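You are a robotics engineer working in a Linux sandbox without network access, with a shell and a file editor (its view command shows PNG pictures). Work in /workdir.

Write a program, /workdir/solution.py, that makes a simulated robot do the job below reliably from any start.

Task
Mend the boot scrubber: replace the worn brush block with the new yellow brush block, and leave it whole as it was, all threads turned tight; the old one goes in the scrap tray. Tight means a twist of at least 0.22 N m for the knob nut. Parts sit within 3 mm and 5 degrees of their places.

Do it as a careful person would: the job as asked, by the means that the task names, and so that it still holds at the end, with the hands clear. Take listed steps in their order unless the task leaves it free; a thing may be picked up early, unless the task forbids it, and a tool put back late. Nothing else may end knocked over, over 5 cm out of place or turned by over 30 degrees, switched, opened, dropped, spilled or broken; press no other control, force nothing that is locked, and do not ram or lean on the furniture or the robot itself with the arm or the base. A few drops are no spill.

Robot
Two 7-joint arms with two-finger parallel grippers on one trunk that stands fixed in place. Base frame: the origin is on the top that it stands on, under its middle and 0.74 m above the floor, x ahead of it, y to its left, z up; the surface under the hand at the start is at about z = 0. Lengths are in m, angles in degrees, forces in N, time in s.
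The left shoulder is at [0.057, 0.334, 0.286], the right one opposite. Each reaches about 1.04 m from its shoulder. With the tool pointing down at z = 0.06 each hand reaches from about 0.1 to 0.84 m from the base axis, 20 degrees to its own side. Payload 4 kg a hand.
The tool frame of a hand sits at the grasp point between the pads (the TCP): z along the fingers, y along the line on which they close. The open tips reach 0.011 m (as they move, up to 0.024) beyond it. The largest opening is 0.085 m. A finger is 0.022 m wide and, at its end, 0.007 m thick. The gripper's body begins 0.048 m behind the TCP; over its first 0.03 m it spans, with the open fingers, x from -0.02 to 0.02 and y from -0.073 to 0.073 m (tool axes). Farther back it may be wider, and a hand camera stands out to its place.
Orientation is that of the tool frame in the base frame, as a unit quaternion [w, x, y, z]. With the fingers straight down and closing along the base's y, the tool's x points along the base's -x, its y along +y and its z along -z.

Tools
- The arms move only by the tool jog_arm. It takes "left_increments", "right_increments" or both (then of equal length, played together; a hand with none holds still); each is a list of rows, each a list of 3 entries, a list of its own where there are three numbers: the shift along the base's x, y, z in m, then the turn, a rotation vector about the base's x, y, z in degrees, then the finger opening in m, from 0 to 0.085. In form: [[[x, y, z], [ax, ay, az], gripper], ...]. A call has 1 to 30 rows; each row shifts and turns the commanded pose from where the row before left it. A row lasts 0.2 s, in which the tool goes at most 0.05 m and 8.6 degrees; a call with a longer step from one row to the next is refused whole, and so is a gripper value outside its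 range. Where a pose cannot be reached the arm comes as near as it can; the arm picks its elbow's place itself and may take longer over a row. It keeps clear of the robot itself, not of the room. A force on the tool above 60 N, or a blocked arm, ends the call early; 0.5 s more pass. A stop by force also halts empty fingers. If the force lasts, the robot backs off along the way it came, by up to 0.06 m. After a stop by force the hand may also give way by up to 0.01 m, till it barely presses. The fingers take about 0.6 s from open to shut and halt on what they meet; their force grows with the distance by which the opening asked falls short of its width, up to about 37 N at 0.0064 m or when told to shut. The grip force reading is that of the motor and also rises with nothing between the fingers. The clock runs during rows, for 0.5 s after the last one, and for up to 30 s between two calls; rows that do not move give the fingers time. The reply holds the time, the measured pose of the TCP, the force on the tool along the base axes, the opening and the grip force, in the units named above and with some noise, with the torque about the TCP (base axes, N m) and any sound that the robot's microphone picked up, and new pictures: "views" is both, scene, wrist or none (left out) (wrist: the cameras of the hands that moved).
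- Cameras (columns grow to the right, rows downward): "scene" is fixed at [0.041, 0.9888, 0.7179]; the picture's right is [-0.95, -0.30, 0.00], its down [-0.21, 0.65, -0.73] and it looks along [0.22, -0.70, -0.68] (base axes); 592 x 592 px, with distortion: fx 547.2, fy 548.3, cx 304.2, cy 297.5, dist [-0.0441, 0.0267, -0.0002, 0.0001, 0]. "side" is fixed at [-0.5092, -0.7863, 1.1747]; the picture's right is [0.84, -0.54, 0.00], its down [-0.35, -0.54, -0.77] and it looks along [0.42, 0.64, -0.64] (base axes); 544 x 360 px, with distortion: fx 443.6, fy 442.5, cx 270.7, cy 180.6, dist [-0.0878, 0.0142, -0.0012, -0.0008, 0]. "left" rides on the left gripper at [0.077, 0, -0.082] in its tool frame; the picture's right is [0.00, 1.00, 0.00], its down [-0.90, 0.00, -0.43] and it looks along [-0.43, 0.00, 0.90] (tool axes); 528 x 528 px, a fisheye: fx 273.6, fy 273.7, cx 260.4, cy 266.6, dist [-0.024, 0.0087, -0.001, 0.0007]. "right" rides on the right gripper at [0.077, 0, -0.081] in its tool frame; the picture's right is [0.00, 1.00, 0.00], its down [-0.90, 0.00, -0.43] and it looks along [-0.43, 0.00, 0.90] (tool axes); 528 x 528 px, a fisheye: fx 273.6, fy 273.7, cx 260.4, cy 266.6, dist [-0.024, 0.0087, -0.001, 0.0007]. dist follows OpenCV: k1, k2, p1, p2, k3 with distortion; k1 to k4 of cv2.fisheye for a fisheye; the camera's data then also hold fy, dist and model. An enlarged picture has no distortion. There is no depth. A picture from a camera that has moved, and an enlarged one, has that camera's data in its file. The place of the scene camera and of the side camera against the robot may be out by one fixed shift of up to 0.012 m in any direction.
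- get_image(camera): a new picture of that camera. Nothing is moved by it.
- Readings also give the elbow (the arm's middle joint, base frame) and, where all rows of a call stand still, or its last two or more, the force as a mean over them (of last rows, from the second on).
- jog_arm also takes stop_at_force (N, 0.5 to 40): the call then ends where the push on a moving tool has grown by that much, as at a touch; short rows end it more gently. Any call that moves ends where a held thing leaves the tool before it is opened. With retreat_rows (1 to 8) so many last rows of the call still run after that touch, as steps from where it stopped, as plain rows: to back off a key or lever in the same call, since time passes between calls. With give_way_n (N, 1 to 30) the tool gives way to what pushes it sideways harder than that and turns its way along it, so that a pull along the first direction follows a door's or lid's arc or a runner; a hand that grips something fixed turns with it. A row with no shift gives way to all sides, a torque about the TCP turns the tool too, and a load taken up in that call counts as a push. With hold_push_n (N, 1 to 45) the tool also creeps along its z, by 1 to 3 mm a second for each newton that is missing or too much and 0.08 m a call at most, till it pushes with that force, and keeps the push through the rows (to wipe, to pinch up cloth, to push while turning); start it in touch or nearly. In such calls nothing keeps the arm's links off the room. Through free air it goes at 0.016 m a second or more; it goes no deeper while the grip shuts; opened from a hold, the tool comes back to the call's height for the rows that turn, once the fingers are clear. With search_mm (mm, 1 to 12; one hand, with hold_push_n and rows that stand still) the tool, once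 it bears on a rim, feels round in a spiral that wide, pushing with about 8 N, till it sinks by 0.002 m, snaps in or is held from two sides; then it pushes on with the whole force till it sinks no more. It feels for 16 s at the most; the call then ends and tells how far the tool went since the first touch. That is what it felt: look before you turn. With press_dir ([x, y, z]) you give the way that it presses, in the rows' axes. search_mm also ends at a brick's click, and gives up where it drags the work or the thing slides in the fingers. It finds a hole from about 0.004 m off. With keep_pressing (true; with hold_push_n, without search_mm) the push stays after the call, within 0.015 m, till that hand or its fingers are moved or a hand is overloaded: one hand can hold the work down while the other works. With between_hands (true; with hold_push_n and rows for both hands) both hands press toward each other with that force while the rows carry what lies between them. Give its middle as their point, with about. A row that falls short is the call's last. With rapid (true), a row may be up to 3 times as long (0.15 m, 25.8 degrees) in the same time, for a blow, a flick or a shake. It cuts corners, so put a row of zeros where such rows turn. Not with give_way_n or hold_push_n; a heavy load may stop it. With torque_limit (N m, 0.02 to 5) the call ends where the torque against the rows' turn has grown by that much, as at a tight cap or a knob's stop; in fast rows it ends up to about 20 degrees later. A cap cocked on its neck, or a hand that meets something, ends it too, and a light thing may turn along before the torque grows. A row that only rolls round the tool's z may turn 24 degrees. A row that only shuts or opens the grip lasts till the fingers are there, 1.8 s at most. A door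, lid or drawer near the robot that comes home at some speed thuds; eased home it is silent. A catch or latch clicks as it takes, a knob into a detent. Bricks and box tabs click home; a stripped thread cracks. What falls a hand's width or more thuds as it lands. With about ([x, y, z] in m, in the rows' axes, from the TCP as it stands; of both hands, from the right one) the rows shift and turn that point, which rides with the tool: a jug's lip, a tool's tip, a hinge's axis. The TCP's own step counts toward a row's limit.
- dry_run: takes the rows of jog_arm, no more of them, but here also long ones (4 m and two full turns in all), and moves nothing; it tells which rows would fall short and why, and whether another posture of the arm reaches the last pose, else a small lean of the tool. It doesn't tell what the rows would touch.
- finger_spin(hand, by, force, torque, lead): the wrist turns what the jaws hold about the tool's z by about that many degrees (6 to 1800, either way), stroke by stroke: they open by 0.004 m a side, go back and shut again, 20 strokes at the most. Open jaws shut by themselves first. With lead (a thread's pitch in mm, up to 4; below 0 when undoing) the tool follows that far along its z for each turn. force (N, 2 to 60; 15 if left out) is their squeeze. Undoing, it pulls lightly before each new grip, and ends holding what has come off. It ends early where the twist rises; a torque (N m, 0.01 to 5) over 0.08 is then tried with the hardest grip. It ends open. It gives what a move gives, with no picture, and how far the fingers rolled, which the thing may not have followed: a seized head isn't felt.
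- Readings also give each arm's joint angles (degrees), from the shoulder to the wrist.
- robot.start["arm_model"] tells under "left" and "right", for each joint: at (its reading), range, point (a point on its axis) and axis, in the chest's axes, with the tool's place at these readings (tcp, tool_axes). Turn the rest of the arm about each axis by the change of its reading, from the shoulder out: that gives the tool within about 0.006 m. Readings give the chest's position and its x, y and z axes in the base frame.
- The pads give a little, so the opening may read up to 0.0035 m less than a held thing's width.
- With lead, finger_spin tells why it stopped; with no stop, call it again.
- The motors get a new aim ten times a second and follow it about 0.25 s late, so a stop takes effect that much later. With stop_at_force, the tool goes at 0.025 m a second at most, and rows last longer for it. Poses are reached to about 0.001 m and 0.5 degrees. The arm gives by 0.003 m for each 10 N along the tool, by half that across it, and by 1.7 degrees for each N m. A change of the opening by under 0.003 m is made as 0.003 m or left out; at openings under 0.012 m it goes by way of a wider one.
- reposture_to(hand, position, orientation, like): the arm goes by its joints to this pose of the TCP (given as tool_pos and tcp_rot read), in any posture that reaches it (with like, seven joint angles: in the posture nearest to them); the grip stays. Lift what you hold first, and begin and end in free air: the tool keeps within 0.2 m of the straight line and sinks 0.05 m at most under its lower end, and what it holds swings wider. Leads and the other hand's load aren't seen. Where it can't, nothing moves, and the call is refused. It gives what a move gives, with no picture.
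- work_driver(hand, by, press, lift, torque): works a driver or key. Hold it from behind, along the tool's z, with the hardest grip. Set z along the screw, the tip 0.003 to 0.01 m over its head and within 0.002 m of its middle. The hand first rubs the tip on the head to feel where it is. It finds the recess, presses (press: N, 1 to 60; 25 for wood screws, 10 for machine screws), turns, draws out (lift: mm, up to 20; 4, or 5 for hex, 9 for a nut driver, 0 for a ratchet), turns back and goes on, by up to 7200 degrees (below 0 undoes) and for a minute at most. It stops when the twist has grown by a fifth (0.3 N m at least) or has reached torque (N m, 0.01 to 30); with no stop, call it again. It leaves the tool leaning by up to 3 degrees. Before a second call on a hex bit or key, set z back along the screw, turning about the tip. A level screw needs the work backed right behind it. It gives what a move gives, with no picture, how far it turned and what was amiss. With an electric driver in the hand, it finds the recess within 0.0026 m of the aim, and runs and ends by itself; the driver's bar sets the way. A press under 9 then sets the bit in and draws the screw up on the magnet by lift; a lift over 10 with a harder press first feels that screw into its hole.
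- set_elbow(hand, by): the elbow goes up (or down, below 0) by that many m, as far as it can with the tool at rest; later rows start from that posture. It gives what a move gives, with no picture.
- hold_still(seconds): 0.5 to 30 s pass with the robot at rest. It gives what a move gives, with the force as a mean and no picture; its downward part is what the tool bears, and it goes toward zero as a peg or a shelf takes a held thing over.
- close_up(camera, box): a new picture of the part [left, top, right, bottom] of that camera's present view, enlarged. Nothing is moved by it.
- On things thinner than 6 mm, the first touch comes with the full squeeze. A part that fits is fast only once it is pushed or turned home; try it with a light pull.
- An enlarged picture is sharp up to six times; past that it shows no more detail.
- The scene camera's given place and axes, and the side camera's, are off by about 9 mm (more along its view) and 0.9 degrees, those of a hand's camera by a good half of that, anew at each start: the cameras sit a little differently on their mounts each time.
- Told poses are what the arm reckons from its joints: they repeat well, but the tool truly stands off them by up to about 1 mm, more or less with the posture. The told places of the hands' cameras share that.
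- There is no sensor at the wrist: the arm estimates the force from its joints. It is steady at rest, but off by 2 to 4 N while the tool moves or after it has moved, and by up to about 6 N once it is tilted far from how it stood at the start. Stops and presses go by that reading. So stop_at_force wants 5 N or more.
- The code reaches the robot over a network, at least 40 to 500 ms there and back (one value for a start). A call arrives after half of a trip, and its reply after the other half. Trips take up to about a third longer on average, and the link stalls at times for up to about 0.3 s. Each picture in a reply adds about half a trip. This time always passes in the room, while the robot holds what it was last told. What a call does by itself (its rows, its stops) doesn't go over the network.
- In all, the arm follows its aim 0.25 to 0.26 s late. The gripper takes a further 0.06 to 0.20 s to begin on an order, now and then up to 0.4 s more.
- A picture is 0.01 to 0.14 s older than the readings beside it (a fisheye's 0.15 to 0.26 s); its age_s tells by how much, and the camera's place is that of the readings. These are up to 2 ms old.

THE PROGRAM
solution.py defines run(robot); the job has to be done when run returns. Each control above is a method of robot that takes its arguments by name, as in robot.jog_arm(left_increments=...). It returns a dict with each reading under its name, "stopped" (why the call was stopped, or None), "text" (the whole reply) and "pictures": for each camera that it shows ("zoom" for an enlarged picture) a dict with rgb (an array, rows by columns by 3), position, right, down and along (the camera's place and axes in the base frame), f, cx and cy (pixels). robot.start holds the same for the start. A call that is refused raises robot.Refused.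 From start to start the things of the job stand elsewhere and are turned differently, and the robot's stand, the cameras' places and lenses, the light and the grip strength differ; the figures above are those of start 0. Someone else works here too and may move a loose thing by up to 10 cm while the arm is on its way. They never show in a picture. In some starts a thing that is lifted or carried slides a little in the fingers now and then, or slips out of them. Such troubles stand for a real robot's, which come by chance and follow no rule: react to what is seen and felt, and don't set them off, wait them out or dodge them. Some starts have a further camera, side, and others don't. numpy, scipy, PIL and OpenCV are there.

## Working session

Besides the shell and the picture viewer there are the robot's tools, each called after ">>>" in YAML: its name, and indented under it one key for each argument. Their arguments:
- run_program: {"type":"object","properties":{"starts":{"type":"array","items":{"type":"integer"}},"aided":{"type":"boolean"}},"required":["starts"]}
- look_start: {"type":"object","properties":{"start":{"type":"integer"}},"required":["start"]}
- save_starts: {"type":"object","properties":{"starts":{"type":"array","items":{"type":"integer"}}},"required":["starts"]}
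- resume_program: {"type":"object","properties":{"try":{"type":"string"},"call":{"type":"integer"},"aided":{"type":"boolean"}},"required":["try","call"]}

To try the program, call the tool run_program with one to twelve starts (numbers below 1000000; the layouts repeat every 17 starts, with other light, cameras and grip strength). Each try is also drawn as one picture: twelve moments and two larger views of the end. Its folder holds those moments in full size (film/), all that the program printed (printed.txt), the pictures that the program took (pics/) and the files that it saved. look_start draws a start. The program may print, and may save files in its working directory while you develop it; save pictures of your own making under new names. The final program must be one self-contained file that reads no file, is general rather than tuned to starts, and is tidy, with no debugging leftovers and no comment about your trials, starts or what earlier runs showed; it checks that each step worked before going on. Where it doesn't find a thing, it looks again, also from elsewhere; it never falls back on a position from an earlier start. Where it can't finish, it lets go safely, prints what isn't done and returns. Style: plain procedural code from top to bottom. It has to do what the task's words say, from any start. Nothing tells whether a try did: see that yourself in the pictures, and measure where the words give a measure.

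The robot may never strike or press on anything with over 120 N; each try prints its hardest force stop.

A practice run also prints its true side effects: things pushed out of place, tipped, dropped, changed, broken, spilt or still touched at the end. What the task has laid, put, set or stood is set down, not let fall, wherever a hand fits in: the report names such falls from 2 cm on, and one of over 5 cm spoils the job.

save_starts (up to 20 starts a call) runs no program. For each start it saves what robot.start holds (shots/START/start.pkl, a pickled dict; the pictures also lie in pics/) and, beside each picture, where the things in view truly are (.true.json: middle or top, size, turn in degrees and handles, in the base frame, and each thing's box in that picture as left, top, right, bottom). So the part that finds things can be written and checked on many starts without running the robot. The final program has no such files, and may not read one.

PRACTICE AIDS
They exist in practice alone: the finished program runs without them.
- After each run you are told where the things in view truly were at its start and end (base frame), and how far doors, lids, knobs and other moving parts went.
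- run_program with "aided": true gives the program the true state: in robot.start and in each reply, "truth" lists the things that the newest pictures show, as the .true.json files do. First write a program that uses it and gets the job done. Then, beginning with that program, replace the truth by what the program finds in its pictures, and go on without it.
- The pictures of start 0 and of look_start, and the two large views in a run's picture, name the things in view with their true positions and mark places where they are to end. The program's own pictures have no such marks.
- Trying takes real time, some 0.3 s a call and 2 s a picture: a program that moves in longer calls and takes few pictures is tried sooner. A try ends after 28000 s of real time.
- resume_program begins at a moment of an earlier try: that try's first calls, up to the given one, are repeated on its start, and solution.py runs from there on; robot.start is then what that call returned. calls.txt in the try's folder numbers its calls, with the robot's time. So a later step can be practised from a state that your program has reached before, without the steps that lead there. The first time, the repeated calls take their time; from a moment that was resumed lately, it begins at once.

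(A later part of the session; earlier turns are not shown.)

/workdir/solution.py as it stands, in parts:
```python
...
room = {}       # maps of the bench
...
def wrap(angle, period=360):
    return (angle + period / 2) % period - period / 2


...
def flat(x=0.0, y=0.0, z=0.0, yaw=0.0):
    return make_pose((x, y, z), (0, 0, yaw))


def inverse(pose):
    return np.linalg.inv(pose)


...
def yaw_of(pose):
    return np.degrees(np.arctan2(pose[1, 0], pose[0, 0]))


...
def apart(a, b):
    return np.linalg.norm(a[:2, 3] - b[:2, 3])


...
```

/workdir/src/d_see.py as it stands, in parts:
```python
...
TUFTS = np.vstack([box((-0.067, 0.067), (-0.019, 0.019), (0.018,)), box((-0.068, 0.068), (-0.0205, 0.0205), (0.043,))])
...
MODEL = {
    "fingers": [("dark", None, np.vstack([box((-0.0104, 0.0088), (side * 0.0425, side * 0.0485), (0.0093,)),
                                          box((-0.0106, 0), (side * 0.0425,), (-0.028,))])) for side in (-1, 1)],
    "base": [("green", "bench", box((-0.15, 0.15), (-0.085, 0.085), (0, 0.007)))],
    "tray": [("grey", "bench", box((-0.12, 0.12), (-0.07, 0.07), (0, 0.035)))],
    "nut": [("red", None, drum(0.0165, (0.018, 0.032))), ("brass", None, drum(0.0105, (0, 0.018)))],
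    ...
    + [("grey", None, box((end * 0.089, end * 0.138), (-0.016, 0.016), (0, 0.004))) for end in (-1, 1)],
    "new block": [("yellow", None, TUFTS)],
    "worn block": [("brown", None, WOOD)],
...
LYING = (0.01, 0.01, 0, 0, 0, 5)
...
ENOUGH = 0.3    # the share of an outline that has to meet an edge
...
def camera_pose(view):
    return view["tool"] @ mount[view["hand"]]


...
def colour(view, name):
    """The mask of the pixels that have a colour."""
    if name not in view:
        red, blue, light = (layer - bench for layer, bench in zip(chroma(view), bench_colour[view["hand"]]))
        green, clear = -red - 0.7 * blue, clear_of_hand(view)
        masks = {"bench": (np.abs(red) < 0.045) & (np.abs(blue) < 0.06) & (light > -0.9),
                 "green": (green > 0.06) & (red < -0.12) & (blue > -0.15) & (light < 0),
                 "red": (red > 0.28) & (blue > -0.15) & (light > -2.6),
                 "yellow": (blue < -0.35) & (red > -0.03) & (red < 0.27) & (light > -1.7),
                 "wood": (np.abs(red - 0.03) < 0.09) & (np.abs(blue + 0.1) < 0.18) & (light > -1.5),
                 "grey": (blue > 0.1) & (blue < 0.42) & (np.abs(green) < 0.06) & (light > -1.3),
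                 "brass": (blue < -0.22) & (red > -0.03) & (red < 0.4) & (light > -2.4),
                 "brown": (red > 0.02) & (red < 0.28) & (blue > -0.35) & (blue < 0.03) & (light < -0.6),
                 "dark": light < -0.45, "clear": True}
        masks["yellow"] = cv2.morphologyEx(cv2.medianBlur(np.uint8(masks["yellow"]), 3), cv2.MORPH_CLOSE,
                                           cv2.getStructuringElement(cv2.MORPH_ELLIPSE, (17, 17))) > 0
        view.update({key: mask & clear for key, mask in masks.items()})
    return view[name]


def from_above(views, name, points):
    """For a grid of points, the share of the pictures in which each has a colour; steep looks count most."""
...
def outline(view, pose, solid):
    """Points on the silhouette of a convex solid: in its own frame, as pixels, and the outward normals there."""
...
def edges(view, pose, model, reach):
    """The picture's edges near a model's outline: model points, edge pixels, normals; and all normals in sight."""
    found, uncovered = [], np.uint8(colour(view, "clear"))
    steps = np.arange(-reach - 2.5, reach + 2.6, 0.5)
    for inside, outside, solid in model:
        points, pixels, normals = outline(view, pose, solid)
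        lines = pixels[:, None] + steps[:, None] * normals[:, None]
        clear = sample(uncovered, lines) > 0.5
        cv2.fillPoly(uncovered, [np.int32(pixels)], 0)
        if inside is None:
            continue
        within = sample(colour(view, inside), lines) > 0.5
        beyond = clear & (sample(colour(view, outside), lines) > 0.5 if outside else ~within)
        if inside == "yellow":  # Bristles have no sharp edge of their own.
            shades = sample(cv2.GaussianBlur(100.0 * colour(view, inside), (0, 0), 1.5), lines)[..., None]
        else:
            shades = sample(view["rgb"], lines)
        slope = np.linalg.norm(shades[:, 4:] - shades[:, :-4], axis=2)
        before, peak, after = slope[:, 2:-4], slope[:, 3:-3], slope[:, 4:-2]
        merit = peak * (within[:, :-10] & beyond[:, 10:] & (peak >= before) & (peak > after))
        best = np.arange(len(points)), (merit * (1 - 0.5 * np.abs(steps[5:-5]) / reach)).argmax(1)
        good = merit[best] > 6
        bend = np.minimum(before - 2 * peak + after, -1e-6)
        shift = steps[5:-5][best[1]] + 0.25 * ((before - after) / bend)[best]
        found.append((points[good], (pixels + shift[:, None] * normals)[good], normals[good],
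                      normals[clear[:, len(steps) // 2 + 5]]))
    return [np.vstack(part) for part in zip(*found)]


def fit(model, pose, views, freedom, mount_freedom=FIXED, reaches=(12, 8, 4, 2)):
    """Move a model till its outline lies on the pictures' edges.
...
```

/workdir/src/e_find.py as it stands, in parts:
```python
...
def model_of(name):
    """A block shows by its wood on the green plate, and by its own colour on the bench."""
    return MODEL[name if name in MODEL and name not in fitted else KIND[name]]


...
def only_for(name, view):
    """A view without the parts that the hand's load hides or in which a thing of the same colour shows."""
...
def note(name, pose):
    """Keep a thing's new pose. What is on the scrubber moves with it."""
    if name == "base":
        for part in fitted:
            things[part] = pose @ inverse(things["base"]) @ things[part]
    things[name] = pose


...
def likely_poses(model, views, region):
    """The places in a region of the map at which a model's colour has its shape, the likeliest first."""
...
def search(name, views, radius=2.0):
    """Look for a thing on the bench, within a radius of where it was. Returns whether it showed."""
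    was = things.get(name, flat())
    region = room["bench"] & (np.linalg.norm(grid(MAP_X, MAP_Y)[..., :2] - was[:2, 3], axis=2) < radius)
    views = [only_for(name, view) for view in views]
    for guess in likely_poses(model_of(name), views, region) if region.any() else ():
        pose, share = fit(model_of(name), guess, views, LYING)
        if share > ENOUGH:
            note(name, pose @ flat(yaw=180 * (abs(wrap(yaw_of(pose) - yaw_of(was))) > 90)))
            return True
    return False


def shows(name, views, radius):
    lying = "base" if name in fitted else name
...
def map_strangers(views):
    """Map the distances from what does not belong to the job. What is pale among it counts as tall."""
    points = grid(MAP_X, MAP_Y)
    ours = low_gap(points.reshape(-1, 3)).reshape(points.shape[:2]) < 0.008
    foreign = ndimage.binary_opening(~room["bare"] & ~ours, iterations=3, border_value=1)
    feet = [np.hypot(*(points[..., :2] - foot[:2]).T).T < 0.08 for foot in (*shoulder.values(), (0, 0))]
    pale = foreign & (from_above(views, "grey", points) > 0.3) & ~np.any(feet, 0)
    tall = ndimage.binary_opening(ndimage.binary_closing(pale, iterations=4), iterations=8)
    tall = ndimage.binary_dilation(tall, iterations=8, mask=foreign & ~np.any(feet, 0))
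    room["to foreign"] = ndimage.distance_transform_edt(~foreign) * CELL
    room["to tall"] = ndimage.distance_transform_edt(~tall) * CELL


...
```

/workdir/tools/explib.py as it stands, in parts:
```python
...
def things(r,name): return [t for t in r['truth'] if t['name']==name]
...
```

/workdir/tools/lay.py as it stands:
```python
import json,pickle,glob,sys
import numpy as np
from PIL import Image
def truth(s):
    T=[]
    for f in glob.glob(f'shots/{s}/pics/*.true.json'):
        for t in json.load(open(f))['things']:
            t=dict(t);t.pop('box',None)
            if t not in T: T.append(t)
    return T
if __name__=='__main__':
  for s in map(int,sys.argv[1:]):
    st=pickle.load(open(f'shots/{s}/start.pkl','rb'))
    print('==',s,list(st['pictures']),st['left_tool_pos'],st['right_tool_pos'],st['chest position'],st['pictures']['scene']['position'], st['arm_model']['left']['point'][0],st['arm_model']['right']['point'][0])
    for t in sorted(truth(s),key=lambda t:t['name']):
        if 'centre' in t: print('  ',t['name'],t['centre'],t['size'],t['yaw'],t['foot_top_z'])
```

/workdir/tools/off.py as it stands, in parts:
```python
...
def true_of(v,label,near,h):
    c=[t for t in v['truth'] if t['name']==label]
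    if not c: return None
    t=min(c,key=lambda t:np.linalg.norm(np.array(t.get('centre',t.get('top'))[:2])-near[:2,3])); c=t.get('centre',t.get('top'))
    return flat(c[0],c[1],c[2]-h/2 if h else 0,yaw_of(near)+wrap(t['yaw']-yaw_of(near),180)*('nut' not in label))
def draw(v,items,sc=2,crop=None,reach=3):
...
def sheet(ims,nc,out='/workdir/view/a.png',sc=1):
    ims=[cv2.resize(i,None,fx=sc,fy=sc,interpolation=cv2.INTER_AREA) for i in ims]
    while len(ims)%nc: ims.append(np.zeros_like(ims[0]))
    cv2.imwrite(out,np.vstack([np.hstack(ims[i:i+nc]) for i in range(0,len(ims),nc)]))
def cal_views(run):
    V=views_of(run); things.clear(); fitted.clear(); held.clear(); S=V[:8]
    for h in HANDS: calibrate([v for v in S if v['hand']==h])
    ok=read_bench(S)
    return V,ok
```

```bash
cd /workdir && cat tools/off.py tools/lg.py tools/mk.sh tools/pics.py; cat /tmp/sv.py; ls runs; cat tools/mock.py
```

```text
# offline use of the vision code on logged pictures
import sys; sys.path.insert(0,'/workdir/tools')
from lg import *
import glob
for f in sorted(glob.glob('/workdir/src/[a-w]_*.py')): exec(compile(open(f).read(),f,'exec'),globals())
np.set_printoptions(suppress=True,precision=2,linewidth=170)
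def views_of(run):
    L=load(run); V=[]
    told_mount.clear()
    for h in HANDS: shoulder[h]=np.array([0.06,0.33*SIDE[h],0.2858])
    for i,e in enumerate(L):
        if 'pics' in e:
            h=hand_of(e); now.update(e['now']); p=dict(e['pics'][h]); p['rgb']=rgb(p)
            if h not in told_mount: told_mount[h]=mount[h]=e.get('told_mount',{}).get(h,inverse(tool_pose(h))@told_camera(p))
            v=make_view(h,p); v['rgb']=p['rgb'] if False else v['rgb']; v.update(label=e['label'],truth=e.get('truth'),things=e['things'],held=e['held'],i=i,t=now['time_s'],stack=e['stack'],logmount=e.get('mount'),fitted=e['fitted']); V.append(v)
    for h in HANDS: learn_bench_colour(min([v for v in V if v['hand']==h][:5],key=lambda v:np.linalg.norm(v['tool'][:2,3]-[0.2,0])))
    return V
def forget(V):
    for v in V:
        for k in ('bench','green','red','yellow','wood','grey','blue','dark','clear','brass'): v.pop(k,None)
def true_of(v,label,near,h):
    c=[t for t in v['truth'] if t['name']==label]
    if not c: return None
    t=min(c,key=lambda t:np.linalg.norm(np.array(t.get('centre',t.get('top'))[:2])-near[:2,3])); c=t.get('centre',t.get('top'))
    return flat(c[0],c[1],c[2]-h/2 if h else 0,yaw_of(near)+wrap(t['yaw']-yaw_of(near),180)*('nut' not in label))
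def draw(v,items,sc=2,crop=None,reach=3):
    im=cv2.resize(np.uint8(v['rgb'][...,::-1]),None,fx=sc,fy=sc,interpolation=cv2.INTER_CUBIC); allp=[]
    for model,pose in items:
        for ins,out,solids in model:
            _,px,n=outline(v,pose,solids); allp.append(px)
            for p in px: cv2.circle(im,np.int32((p+.5)*sc).tolist(),1,(255,255,0),-1)
        if reach:
          for p in edges(v,pose,model,reach)[1]: cv2.circle(im,np.int32((p+.5)*sc).tolist(),1,(255,0,255),-1)
    if crop:
        c=np.clip(np.vstack(allp),0,527); c=(c.min(0)+c.max(0))/2*sc
        im=cv2.getRectSubPix(im,crop,(float(int(c[0]))+.5,float(int(c[1]))+.5))
    cv2.putText(im,str(v.get('i'))+' '+v.get('label',''),(3,12),0,0.42,(0,255,255),1)
    return im
def classes(v):
    im=np.uint8(v['rgb'][...,::-1]*0.5)
    for n,c in (('wood',(0,90,160)),('bench',(140,180,210)),('grey',(255,255,255)),('green',(0,200,0)),('red',(0,0,255)),('yellow',(0,255,255)),('blue',(255,0,0))): im[colour(v,n)]=c
    im[~colour(v,'clear')]+=np.uint8([60,0,60])
    return im
def sheet(ims,nc,out='/workdir/view/a.png',sc=1):
    ims=[cv2.resize(i,None,fx=sc,fy=sc,interpolation=cv2.INTER_AREA) for i in ims]
    while len(ims)%nc: ims.append(np.zeros_like(ims[0]))
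    cv2.imwrite(out,np.vstack([np.hstack(ims[i:i+nc]) for i in range(0,len(ims),nc)]))
def cal_views(run):
    V=views_of(run); things.clear(); fitted.clear(); held.clear(); S=V[:8]
    for h in HANDS: calibrate([v for v in S if v['hand']==h])
    ok=read_bench(S)
    return V,ok
import pickle,sys,numpy as np,cv2
def load(r): return pickle.load(open(f'/workdir/runs/{r}/log.pkl','rb'))
def rgb(p): return cv2.imdecode(np.frombuffer(p['rgb'],np.uint8),cv2.IMREAD_UNCHANGED)
def hand_of(e):
    a=e['args']
    for h in('left','right'):
        if h+'_increments' in a or a.get('hand')==h or a.get('camera')==h: return h
    return 'left'
if __name__=='__main__':
    L=load(sys.argv[1]); t0,t1=map(float,sys.argv[2:4]); names=sys.argv[4:]
    for i,e in enumerate(L):
        if t0<=e.get('time_s',-1)<=t1:
            h=hand_of(e); n=e if h+'_tool_pos' in e else e['now']
            a={k.replace('_increments','').replace('stop_at_force','saf').replace('torque_limit','tl'):v for k,v in e['args'].items()}
            print(i,e['time_s'],e['stack'][-1] if e['stack'][-1]!='follow' else e['stack'][-2],a,n[h+'_tool_pos'],n[h+'_contact_force'],n[h+'_torque'][2],n[h+'_grip_width'],(e.get('stopped') or '')[:40],
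              [(t.get('centre',t.get('top')),t['yaw'],t['tilt']) for t in e.get('truth',[]) if any(x in t['name'] for x in names)])
cd /workdir/src; cat a_head.py b_plan.py c_move.py x_aided.py z_dev.py > ../solution.py; cd ..
[ -n "$1" ] && MOCK=1 python3 tools/mock.py $@ | sed -E 's/([0-9]+)\.[0-9]{5,}/\1/g; s/undo (first|second) nut/N/g; s/take //g; s/ block//g' | cut -c1-420
# pics.py out ncols crop(l,t,r,b or -) scale run:label[#k] ...
import sys; sys.path.insert(0,'/workdir/tools')
from lg import *
out,nc,crop,sc=sys.argv[1],int(sys.argv[2]),sys.argv[3],float(sys.argv[4]); ims=[]; C={}
for a in sys.argv[5:]:
    r,l=a.replace('@',' ').split(':'); k=None
    if '#' in l: l,k=l.split('#')
    L=C.setdefault(r,None) or load(r); C[r]=L
    es=[L[int(l)]] if l.isdigit() else [e for e in L if 'pics' in e and e['label']==l]
    for e in (es if k is None else [es[int(k)]]):
        im=rgb(list(e['pics'].values())[0])[...,::-1].copy()
        if crop!='-': l_,t,r_,b=map(int,crop.split(',')); im=im[t:b,l_:r_]
        im=cv2.resize(im,None,fx=sc,fy=sc,interpolation=cv2.INTER_CUBIC)
        cv2.putText(im,r[-2:]+' '+e['label'],(3,12),0,0.42,(0,255,255),1); ims.append(im)
while len(ims)%nc: ims.append(np.zeros_like(ims[0]))
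cv2.imwrite(out,np.vstack([np.hstack(ims[i:i+nc]) for i in range(0,len(ims),nc)]))
exec(open('/workdir/tools/off.py').read())
import time
ims=[]
for r in sys.argv[1:]:
    t0=time.time(); V,ok=cal_views(r); S=V[:8]; del V
    if 'base' in things:
        fitted.update([*NUTS, "frame", "worn block"]); things.update({name: place_of(name) for name in fitted}); map_strangers(S)
    import lay
    T=lay.truth(int(r.split('start')[1])%17); T=T if isinstance(T,list) else T
    v={'truth':T}; out=''
    for n,l,h in (('base','scrubber base',0),('tray','scrap tray',0),('new block','yellow brush block',.044),('worn block','worn brush block',.044)):
        if n in things: t=true_of(v,l,things[n],h); out+=' %s %.1f %.1f q%.2f'%(n,apart(t,things[n])*1000,wrap(yaw_of(t)-yaw_of(things[n])),fit(model_of(n),things[n],[only_for(n,u) for u in S],LYING,reaches=(2,))[1])
    print(r,ok,out,'%.1fs'%(time.time()-t0))
    im=np.zeros((*room['bare'].shape,3),np.uint8); im[room['bench']]=70; im[room['bare']]=(140,180,210); im[room['to foreign']==0]//=2; im[room['to tall']==0]+=np.uint8([0,0,120])
    for t in T:
        c=t.get('centre',t.get('top')); P=apply(flat(c[0],c[1],0,t['yaw']),np.array([(-1,-1,0),(1,-1,0),(1,1,0),(-1,1,0)])*[*np.array(t['size'][:2])/2,0])
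        cv2.polylines(im,[np.int32(np.rint((P[:,1::-1]-[MAP_Y[0],MAP_X[0]])/CELL))],True,(0,255,0))
    ims.append(im[::-1,::-1])
sheet(ims,3)
002_start1
003_start4
004_start4
005_start21
005_start4
006_start4
007_start17
007_start18
007_start22
007_start24
007_start25
007_start28
007_start30
007_start32
import sys,pickle,time,importlib
sys.path[:0]=['.','tools']
import numpy as np
from lay import truth
from scipy.spatial.transform import Rotation as Rot
import solution as S
class M:
    Refused=Exception
    def __init__(s,n):
        s.start=pickle.load(open(f'shots/{n}/start.pkl','rb')); s.start['truth']=truth(n); s.T={}; s.t=0;s.w={'left':.085,'right':.085};s.n=0
        for h in S.HANDS:
            q=s.start[h+'_tcp_rot'];T=np.eye(4);T[:3,:3]=Rot.from_quat(q[1:]+q[:1]).as_matrix();T[:3,3]=s.start[h+'_tool_pos'];s.T[h]=T
    def rep(s,stopped=None):
        r={'stopped':stopped,'text':'','time_s':round(s.t)};s.n+=1
        for h,T in s.T.items():
            q=Rot.from_matrix(T[:3,:3]).as_quat();r[h+'_tool_pos']=T[:3,3].tolist();r[h+'_tcp_rot']=[q[3],*q[:3]];r[h+'_grip_width']=max(s.w[h],0.03);r[h+'_torque']=[0,0,0.7]
        return r
    def jog_arm(s,**k):
        for h in S.HANDS:
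            for a,b,w in k.get(h+'_increments',[]):
                assert np.linalg.norm(a)<=0.05
                s.T[h][:3,3]+=a;s.T[h][:3,:3]=Rot.from_rotvec(b,degrees=True).as_matrix()@s.T[h][:3,:3];s.t+=.2;s.w[h]=w
        s.t+=.8
        return s.rep('t' if k.get('torque_limit')==0.35 and False else None)
    def reposture_to(s,hand,position,orientation,like):
        s.T[hand][:3,3]=position;s.T[hand][:3,:3]=Rot.from_quat(orientation[1:]+orientation[:1]).as_matrix();return s.rep()
    def get_image(s,camera): return {}
import io,contextlib
for n in map(int,sys.argv[1:]):
    importlib.reload(S);t=time.time();o=io.StringIO()
    try:
        with contextlib.redirect_stdout(o): S._run(M(n))
    except Exception as e:
        import traceback;o.write(traceback.format_exc()[-500:].replace('\n  ','\n'))
    L=[l for l in o.getvalue().split('\n') if not l.startswith(('  ','MOVED','do up'))]
    print('==',n,round(time.time()-t,1),' | '.join(' '.join(l.split()) for l in L))
```

View /workdir/view/a.png

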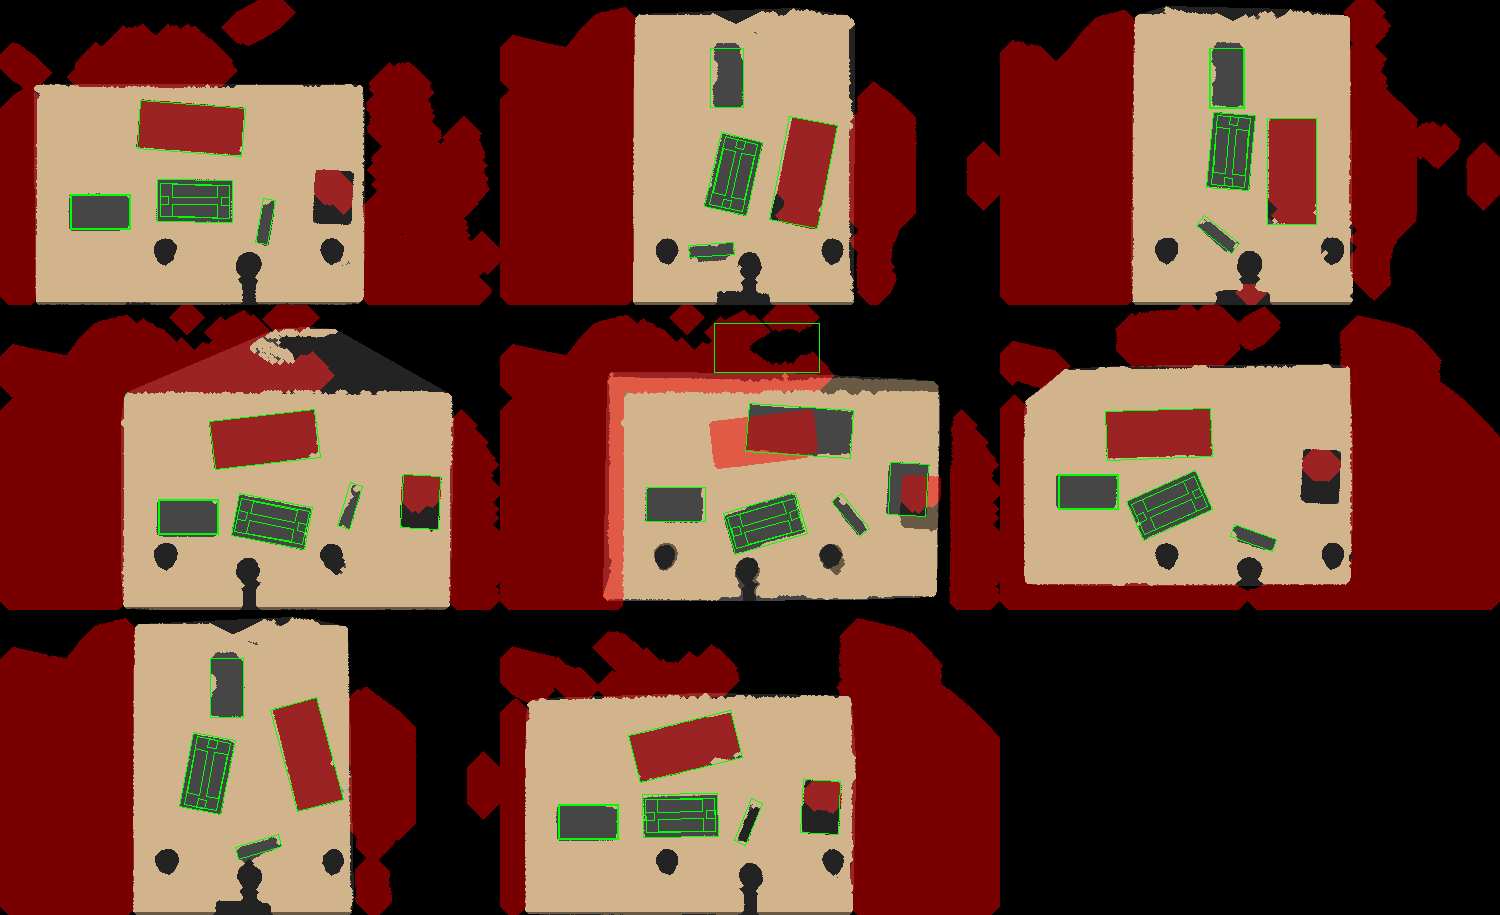

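```bash
cd /workdir && python3 - <<'E'
import re
p='src/e_find.py'; s=open(p).read()
s=s.replace('''        pose, share = fit(model_of(name), guess, views, LYING)
        if share > ENOUGH:
            note(''','''        nearest = sorted(views, key=lambda view: apart(camera_pose(view), guess))[:3]
        pose, share = max((fit(model_of(name), guess, [view], LYING) for view in nearest), key=lambda found: found[1])
        if share > ENOUGH:
            note(''')
s=s.replace('''    pale = foreign & (from_above(views, "grey", points) > 0.3) & ~np.any(feet, 0)
    tall = ndimage.binary_opening(ndimage.binary_closing(pale, iterations=4), iterations=8)
    tall = ndimage.binary_dilation(tall, iterations=8, mask=foreign & ~np.any(feet, 0))
''','''    standing = foreign & room["bench"] & ~np.any(feet, 0)
    pale = standing & (from_above(views, "grey", points) > 0.3)
    tall = ndimage.binary_opening(ndimage.binary_closing(pale, iterations=4), iterations=8)
    tall = ndimage.binary_dilation(tall, iterations=8, mask=standing)
''')
open(p,'w').write(s)
p='/tmp/sv.py'; s=open(p).read()
s=s.replace("fit(model_of(n),things[n],[only_for(n,u) for u in S],LYING,reaches=(2,))[1]","max(fit(model_of(n),things[n],[only_for(n,u)],LYING)[1] for u in sorted(S,key=lambda u:apart(camera_pose(u),things[n]))[:3])")
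open(p,'w').write(s)
E
cp /tmp/sv.py tools/sv.py; python3 tools/sv.py $(cd runs; ls -d 007*)
```

```text
007_start17 True  base 3.8 0.3 q0.83 tray 6.4 -0.2 q0.46 new block 8.6 -0.1 q0.65 worn block 3.9 0.3 q0.11 5.3s
007_start18 True  base 1.1 0.1 q0.80 tray 3.3 0.1 q0.56 new block 3.1 -8.7 q0.50 worn block 1.3 0.1 q0.00 6.2s
007_start22 True  base 2.4 0.1 q0.80 tray 1.4 -0.0 q0.51 new block 7.3 0.5 q0.56 worn block 2.8 0.1 q0.00 5.9s
007_start24 True  base 2.7 0.2 q0.79 tray 2.5 -0.2 q0.54 new block 2.2 -0.9 q0.57 worn block 2.0 0.2 q0.00 6.2s
007_start25 True  base 3.3 0.7 q0.74 tray 6.2 -0.6 q0.64 new block 2.2 0.4 q0.54 worn block 4.2 0.7 q0.00 5.9s
007_start28 True  base 1.8 0.3 q0.64 tray 3.9 -0.1 q0.65 new block 17.0 10.7 q0.64 worn block 1.9 0.3 q0.26 5.0s
007_start30 True  base 2.2 -0.9 q0.82 tray 5.5 -0.2 q0.61 new block 5.6 -5.2 q0.71 worn block 2.0 -0.9 q0.13 5.6s
007_start32 False  base 3.2 -0.7 q0.78 tray 1.9 0.1 q0.54 worn block 3.4 -0.7 q0.28 5.1s
```

```bash
cd /workdir && cat > /tmp/nb.py <<'E'
exec(open('/workdir/tools/off.py').read())
import lay
ims=[]
for r in sys.argv[1:]:
    V,ok=cal_views(r); S=V[:8]
    T=lay.truth(int(r.split('start')[1])%17)
    t=[t for t in T if t['name']=='yellow brush block' and t['centre'][2]<0.025][-1]; P=flat(*t['centre'][:2],0,t['yaw'])
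    print([ (apart(g,P).round(3), round(wrap(yaw_of(g)-yaw_of(P),180))) for g in likely_poses(MODEL['new block'],[only_for('new block',v) for v in S],room['bench'])])
    for v in sorted(S,key=lambda u:apart(camera_pose(u),P))[:3]:
        p,q=fit(MODEL['new block'],P,[v],LYING); print(r,round(q,2),apart(p,P).round(4),apart(camera_pose(v),P).round(2))
        ims.append(draw(v,[(MODEL['new block'],P)],2,(250,300)))
        c=np.clip(outline(v,P,TUFTS)[1],0,527); c=(c.min(0)+c.max(0))
        ims.append(cv2.getRectSubPix(cv2.resize(np.uint8(np.dstack([colour(v,'yellow')]*3))*255,None,fx=2,fy=2),(250,300),(float(c[0]),float(c[1]))))
sheet(ims,6)
E
python3 /tmp/nb.py 007_start32 007_start28 007_start18
```

```text
[(np.float64(0.004), -5), (np.float64(0.063), -5), (np.float64(0.061), 85)]
007_start32 0.26 0.0064 0.05
007_start32 0.23 0.0099 0.05
007_start32 0.0 0.0 0.45
[(np.float64(0.004), 1), (np.float64(0.037), 1), (np.float64(0.046), 1)]
007_start28 0.46 0.0007 0.12
007_start28 0.35 0.0099 0.13
007_start28 0.64 0.0172 0.53
[(np.float64(0.004), 2), (np.float64(0.037), 2), (np.float64(0.043), 2)]
007_start18 0.48 0.0031 0.23
007_start18 0.45 0.0038 0.27
007_start18 0.5 0.0033 0.57
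```

View /workdir/view/a.png

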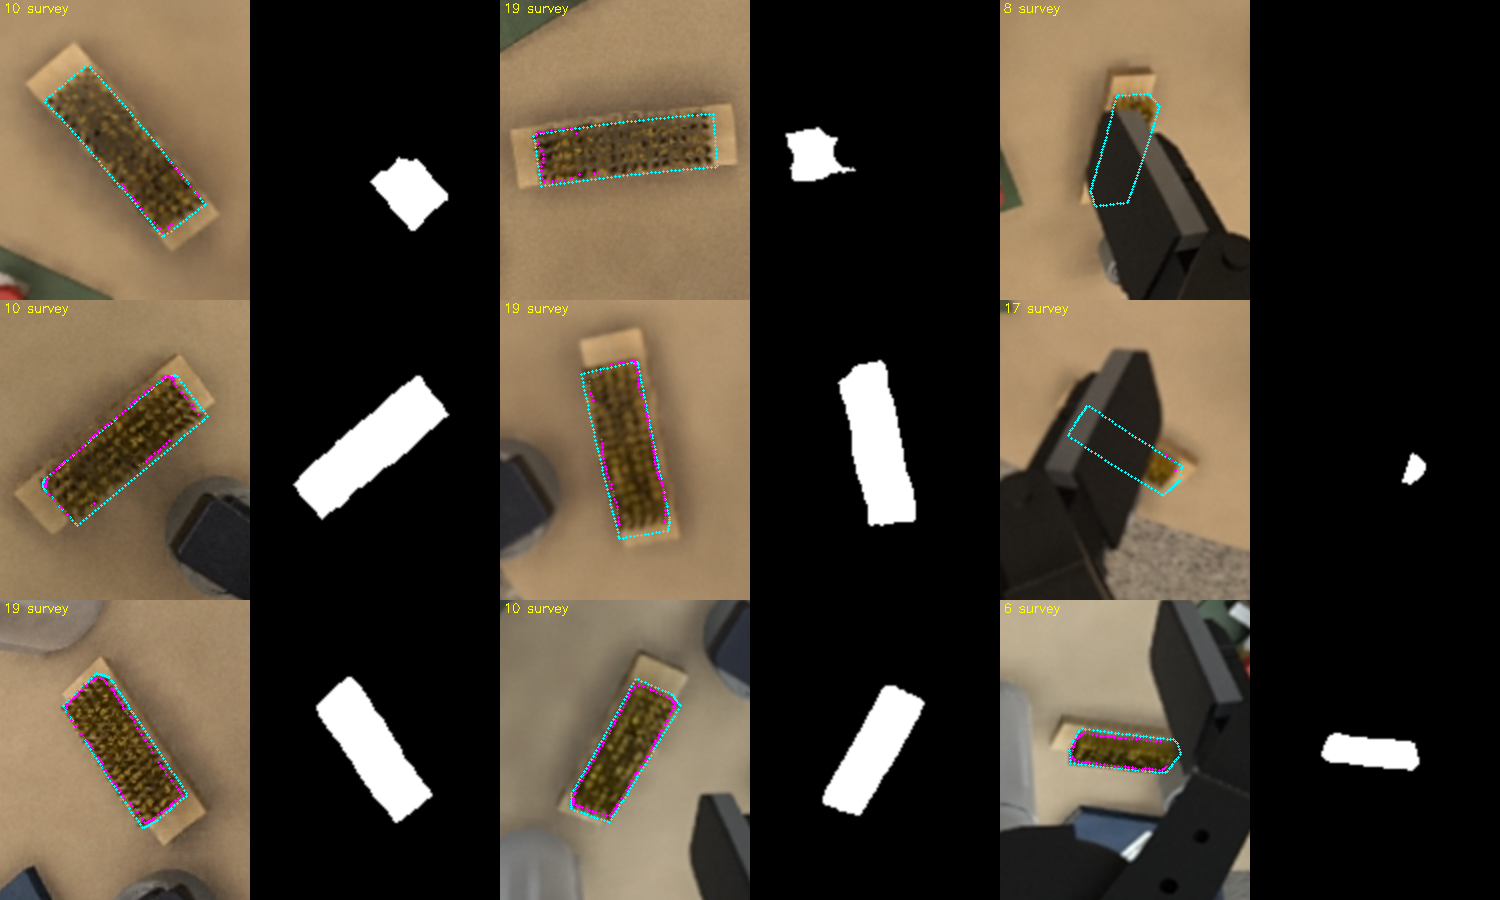

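```bash
cd /workdir && python3 - <<'E'
p='src/e_find.py'; s=open(p).read()
old=s[s.index("        nearest = sorted(views"):s.index("    return False\n\n\ndef shows")]
s=s.replace(old,'''        for view in sorted(views, key=lambda view: apart(camera_pose(view), guess))[:2]:
            pose, share = fit(model_of(name), guess, [view], LYING)
            if share > ENOUGH:
                note(name, pose @ flat(yaw=180 * (abs(wrap(yaw_of(pose) - yaw_of(was))) > 90)))
                return True
''')
open(p,'w').write(s)
p='src/d_see.py'; s=open(p).read()
old=s[s.index('        masks["yellow"] = cv2.morph'):s.index("        view.update({key: mask")]
s=s.replace(old,'''        dull = (blue < -0.13) & (red > -0.06) & (red < 0.27) & (light < -0.3) & (light > -1.7)
        tufts = ndimage.binary_propagation(cv2.medianBlur(np.uint8(masks["yellow"]), 3), mask=dull)
        masks["tufts"] = cv2.morphologyEx(np.uint8(tufts), cv2.MORPH_CLOSE,
                                          cv2.getStructuringElement(cv2.MORPH_ELLIPSE, (17, 17))) > 0
''')
s=s.replace('[("yellow", None, TUFTS)]','[("tufts", None, TUFTS)]').replace('inside == "yellow"','inside == "tufts"')
open(p,'w').write(s)
E
cat > /tmp/nb2.py <<'E'
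exec(open('/workdir/tools/off.py').read())
ims=[]
for r in sys.argv[1:]:
    V,ok=cal_views(r)
    P0=things.get('new block'); out=''
    vs=sorted(V[:8],key=lambda u:apart(camera_pose(u),P0))[:1]+[v for v in V if v['label'] in('high new block','low new block','held gripped new block')][-3:]
    for v in vs:
        P=true_of(v,'yellow brush block',v['things'].get('new block',P0),.044)
        p,q=fit(MODEL['new block'],P,[only_for('new block',v)],LYING); e=inverse(P)@p; out+=' | %s %.1f q%.2f'%((e[:2,3]*1000).round(1),yaw_of(e),q)
        im=draw(v,[(MODEL['new block'],P)],1,None,0)
        cv2.drawContours(im,cv2.findContours(np.uint8(colour(v,'tufts')),cv2.RETR_LIST,cv2.CHAIN_APPROX_NONE)[0],-1,(255,0,255),1)
        ims.append(im[:440,90:440])
    while len(ims)%4: ims.append(ims[0]*0)
    print(r,out)
sheet(ims,8,sc=0.68)
E
python3 /tmp/nb2.py $(cd runs; ls -d 007*)
```

```text
007_start17  | [-2.7 -1.9] 0.7 q0.35
007_start18  | [-2.  -0.4] 0.9 q0.58 | [-1.9  0.6] -0.1 q0.47 | [-1.6 -0.1] 0.9 q0.51 | [-1.4  1. ] -0.2 q0.40
007_start22  | [-1.8 -2. ] 0.7 q0.45 | [-0.  -0.1] 0.5 q0.56 | [ 0.2 -1.1] 0.5 q0.57 | [ 0.3 -0.9] 0.3 q0.46
007_start24  | [-2.1 -0.5] 0.2 q0.46 | [-0.4 -0.5] -0.2 q0.62 | [-0.5 -1. ] -0.1 q0.65 | [-0.8 -0.9] 0.9 q0.29Traceback (most recent call last):
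  File "/tmp/nb2.py", line 6, in <module>
    vs=sorted(V[:8],key=lambda u:apart(camera_pose(u),P0))[:1]+[v for v in V if v['label'] in('high new block','low new block','held gripped new block')][-3:]
       ~~~~~~^^^^^^^^^^^^^^^^^^^^^^^^^^^^^^^^^^^^^^^^^^^^^
  File "/tmp/nb2.py", line 6, in <lambda>
    vs=sorted(V[:8],key=lambda u:apart(camera_pose(u),P0))[:1]+[v for v in V if v['label'] in('high new block','low new block','held gripped new block')][-3:]
                                 ~~~~~^^^^^^^^^^^^^^^^^^^
  File "/workdir/src/a_head.py", line 113, in apart
    return np.linalg.norm(a[:2, 3] - b[:2, 3])
                                     ~^^^^^^^
TypeError: 'NoneType' object is not subscriptable
```

View /workdir/view/a.png

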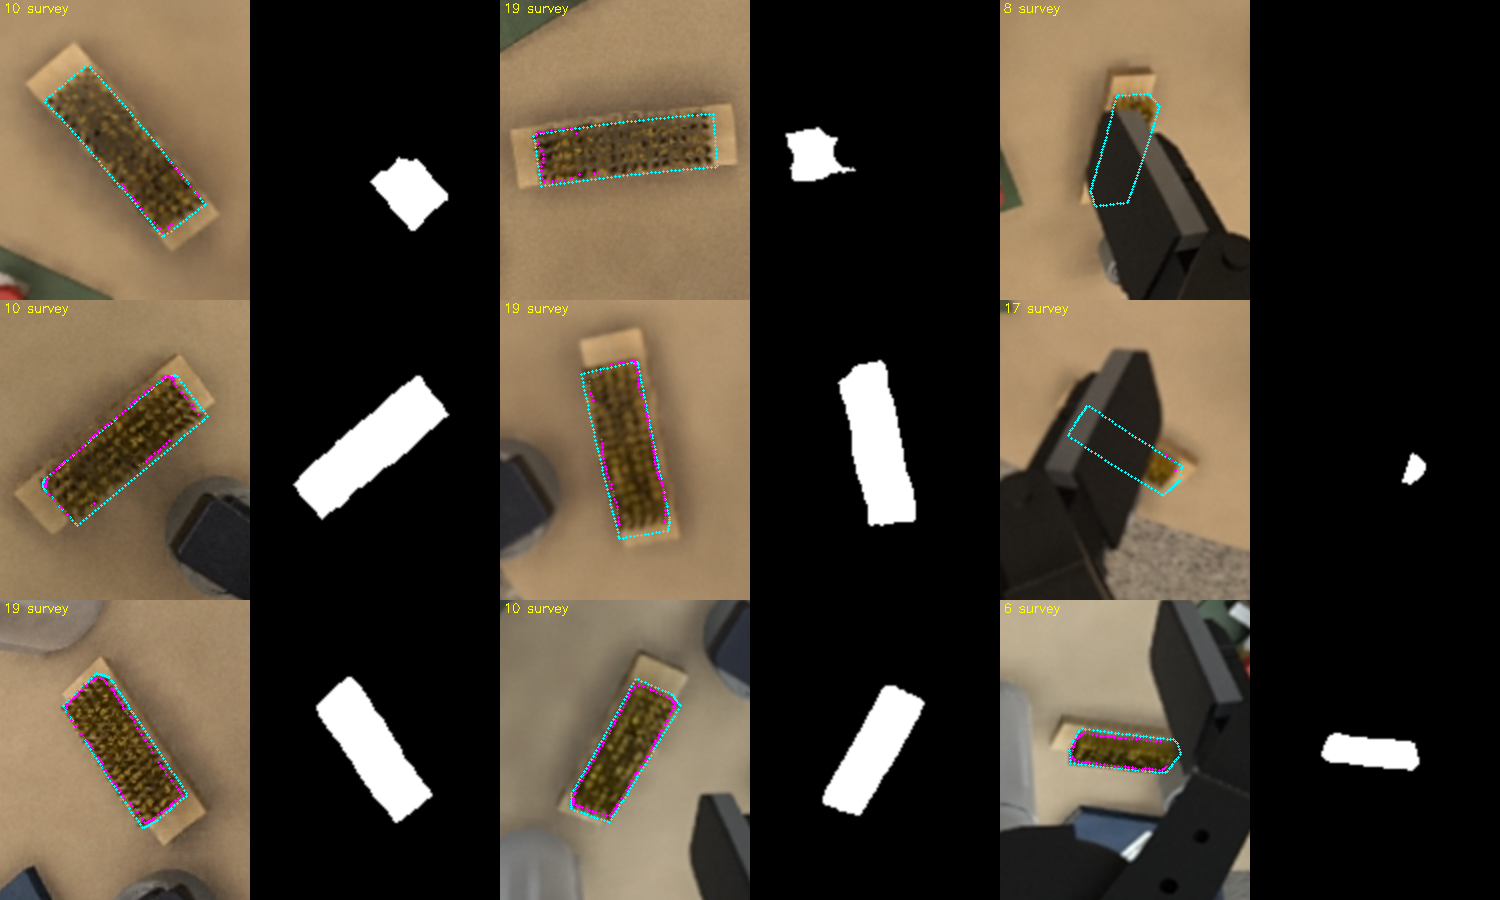

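```bash
cd /workdir && sed -i "s/P0=things.get('new block'); out=''/P0=V[9]['things']['new block']; out=str(list(things))[-24:]/" /tmp/nb2.py && python3 /tmp/nb2.py $(cd runs; ls -d 007*)
```

```text
007_start17 e', 'tray', 'new block'] | [-2.7 -1.9] 0.7 q0.35
007_start18 e', 'tray', 'new block'] | [2.  0.4] 0.9 q0.58 | [-1.9  0.6] -0.1 q0.47 | [-1.6 -0.1] 0.9 q0.51 | [-1.4  1. ] -0.2 q0.40
007_start22 e', 'tray', 'new block'] | [1.8 2. ] 0.7 q0.45 | [-0.  -0.1] 0.5 q0.56 | [ 0.2 -1.1] 0.5 q0.57 | [ 0.3 -0.9] 0.3 q0.46
007_start24 e', 'tray', 'new block'] | [-2.1 -0.5] 0.2 q0.46 | [-0.4 -0.5] -0.2 q0.62 | [-0.5 -1. ] -0.1 q0.65 | [-0.8 -0.9] 0.9 q0.29
007_start25 ['base'] | [4.  4.3] -0.5 q0.80 | [-0.7  0.4] 0.7 q0.70 | [-0.7  0.3] 0.6 q0.68 | [-1.  1.] 1.9 q0.12
007_start28 e', 'tray', 'new block'] | [ 1.6 -2.5] -0.4 q0.71
007_start30 e', 'tray', 'new block'] | [0.7 1.5] 1.7 q0.71 | [-1.2 -0.9] 0.1 q0.71 | [-0.8 -0.6] 0.2 q0.54 | [-0.7  1. ] 0.1 q0.46
007_start32 e', 'tray', 'new block'] | [-2.4  0.1] 1.2 q0.47
```

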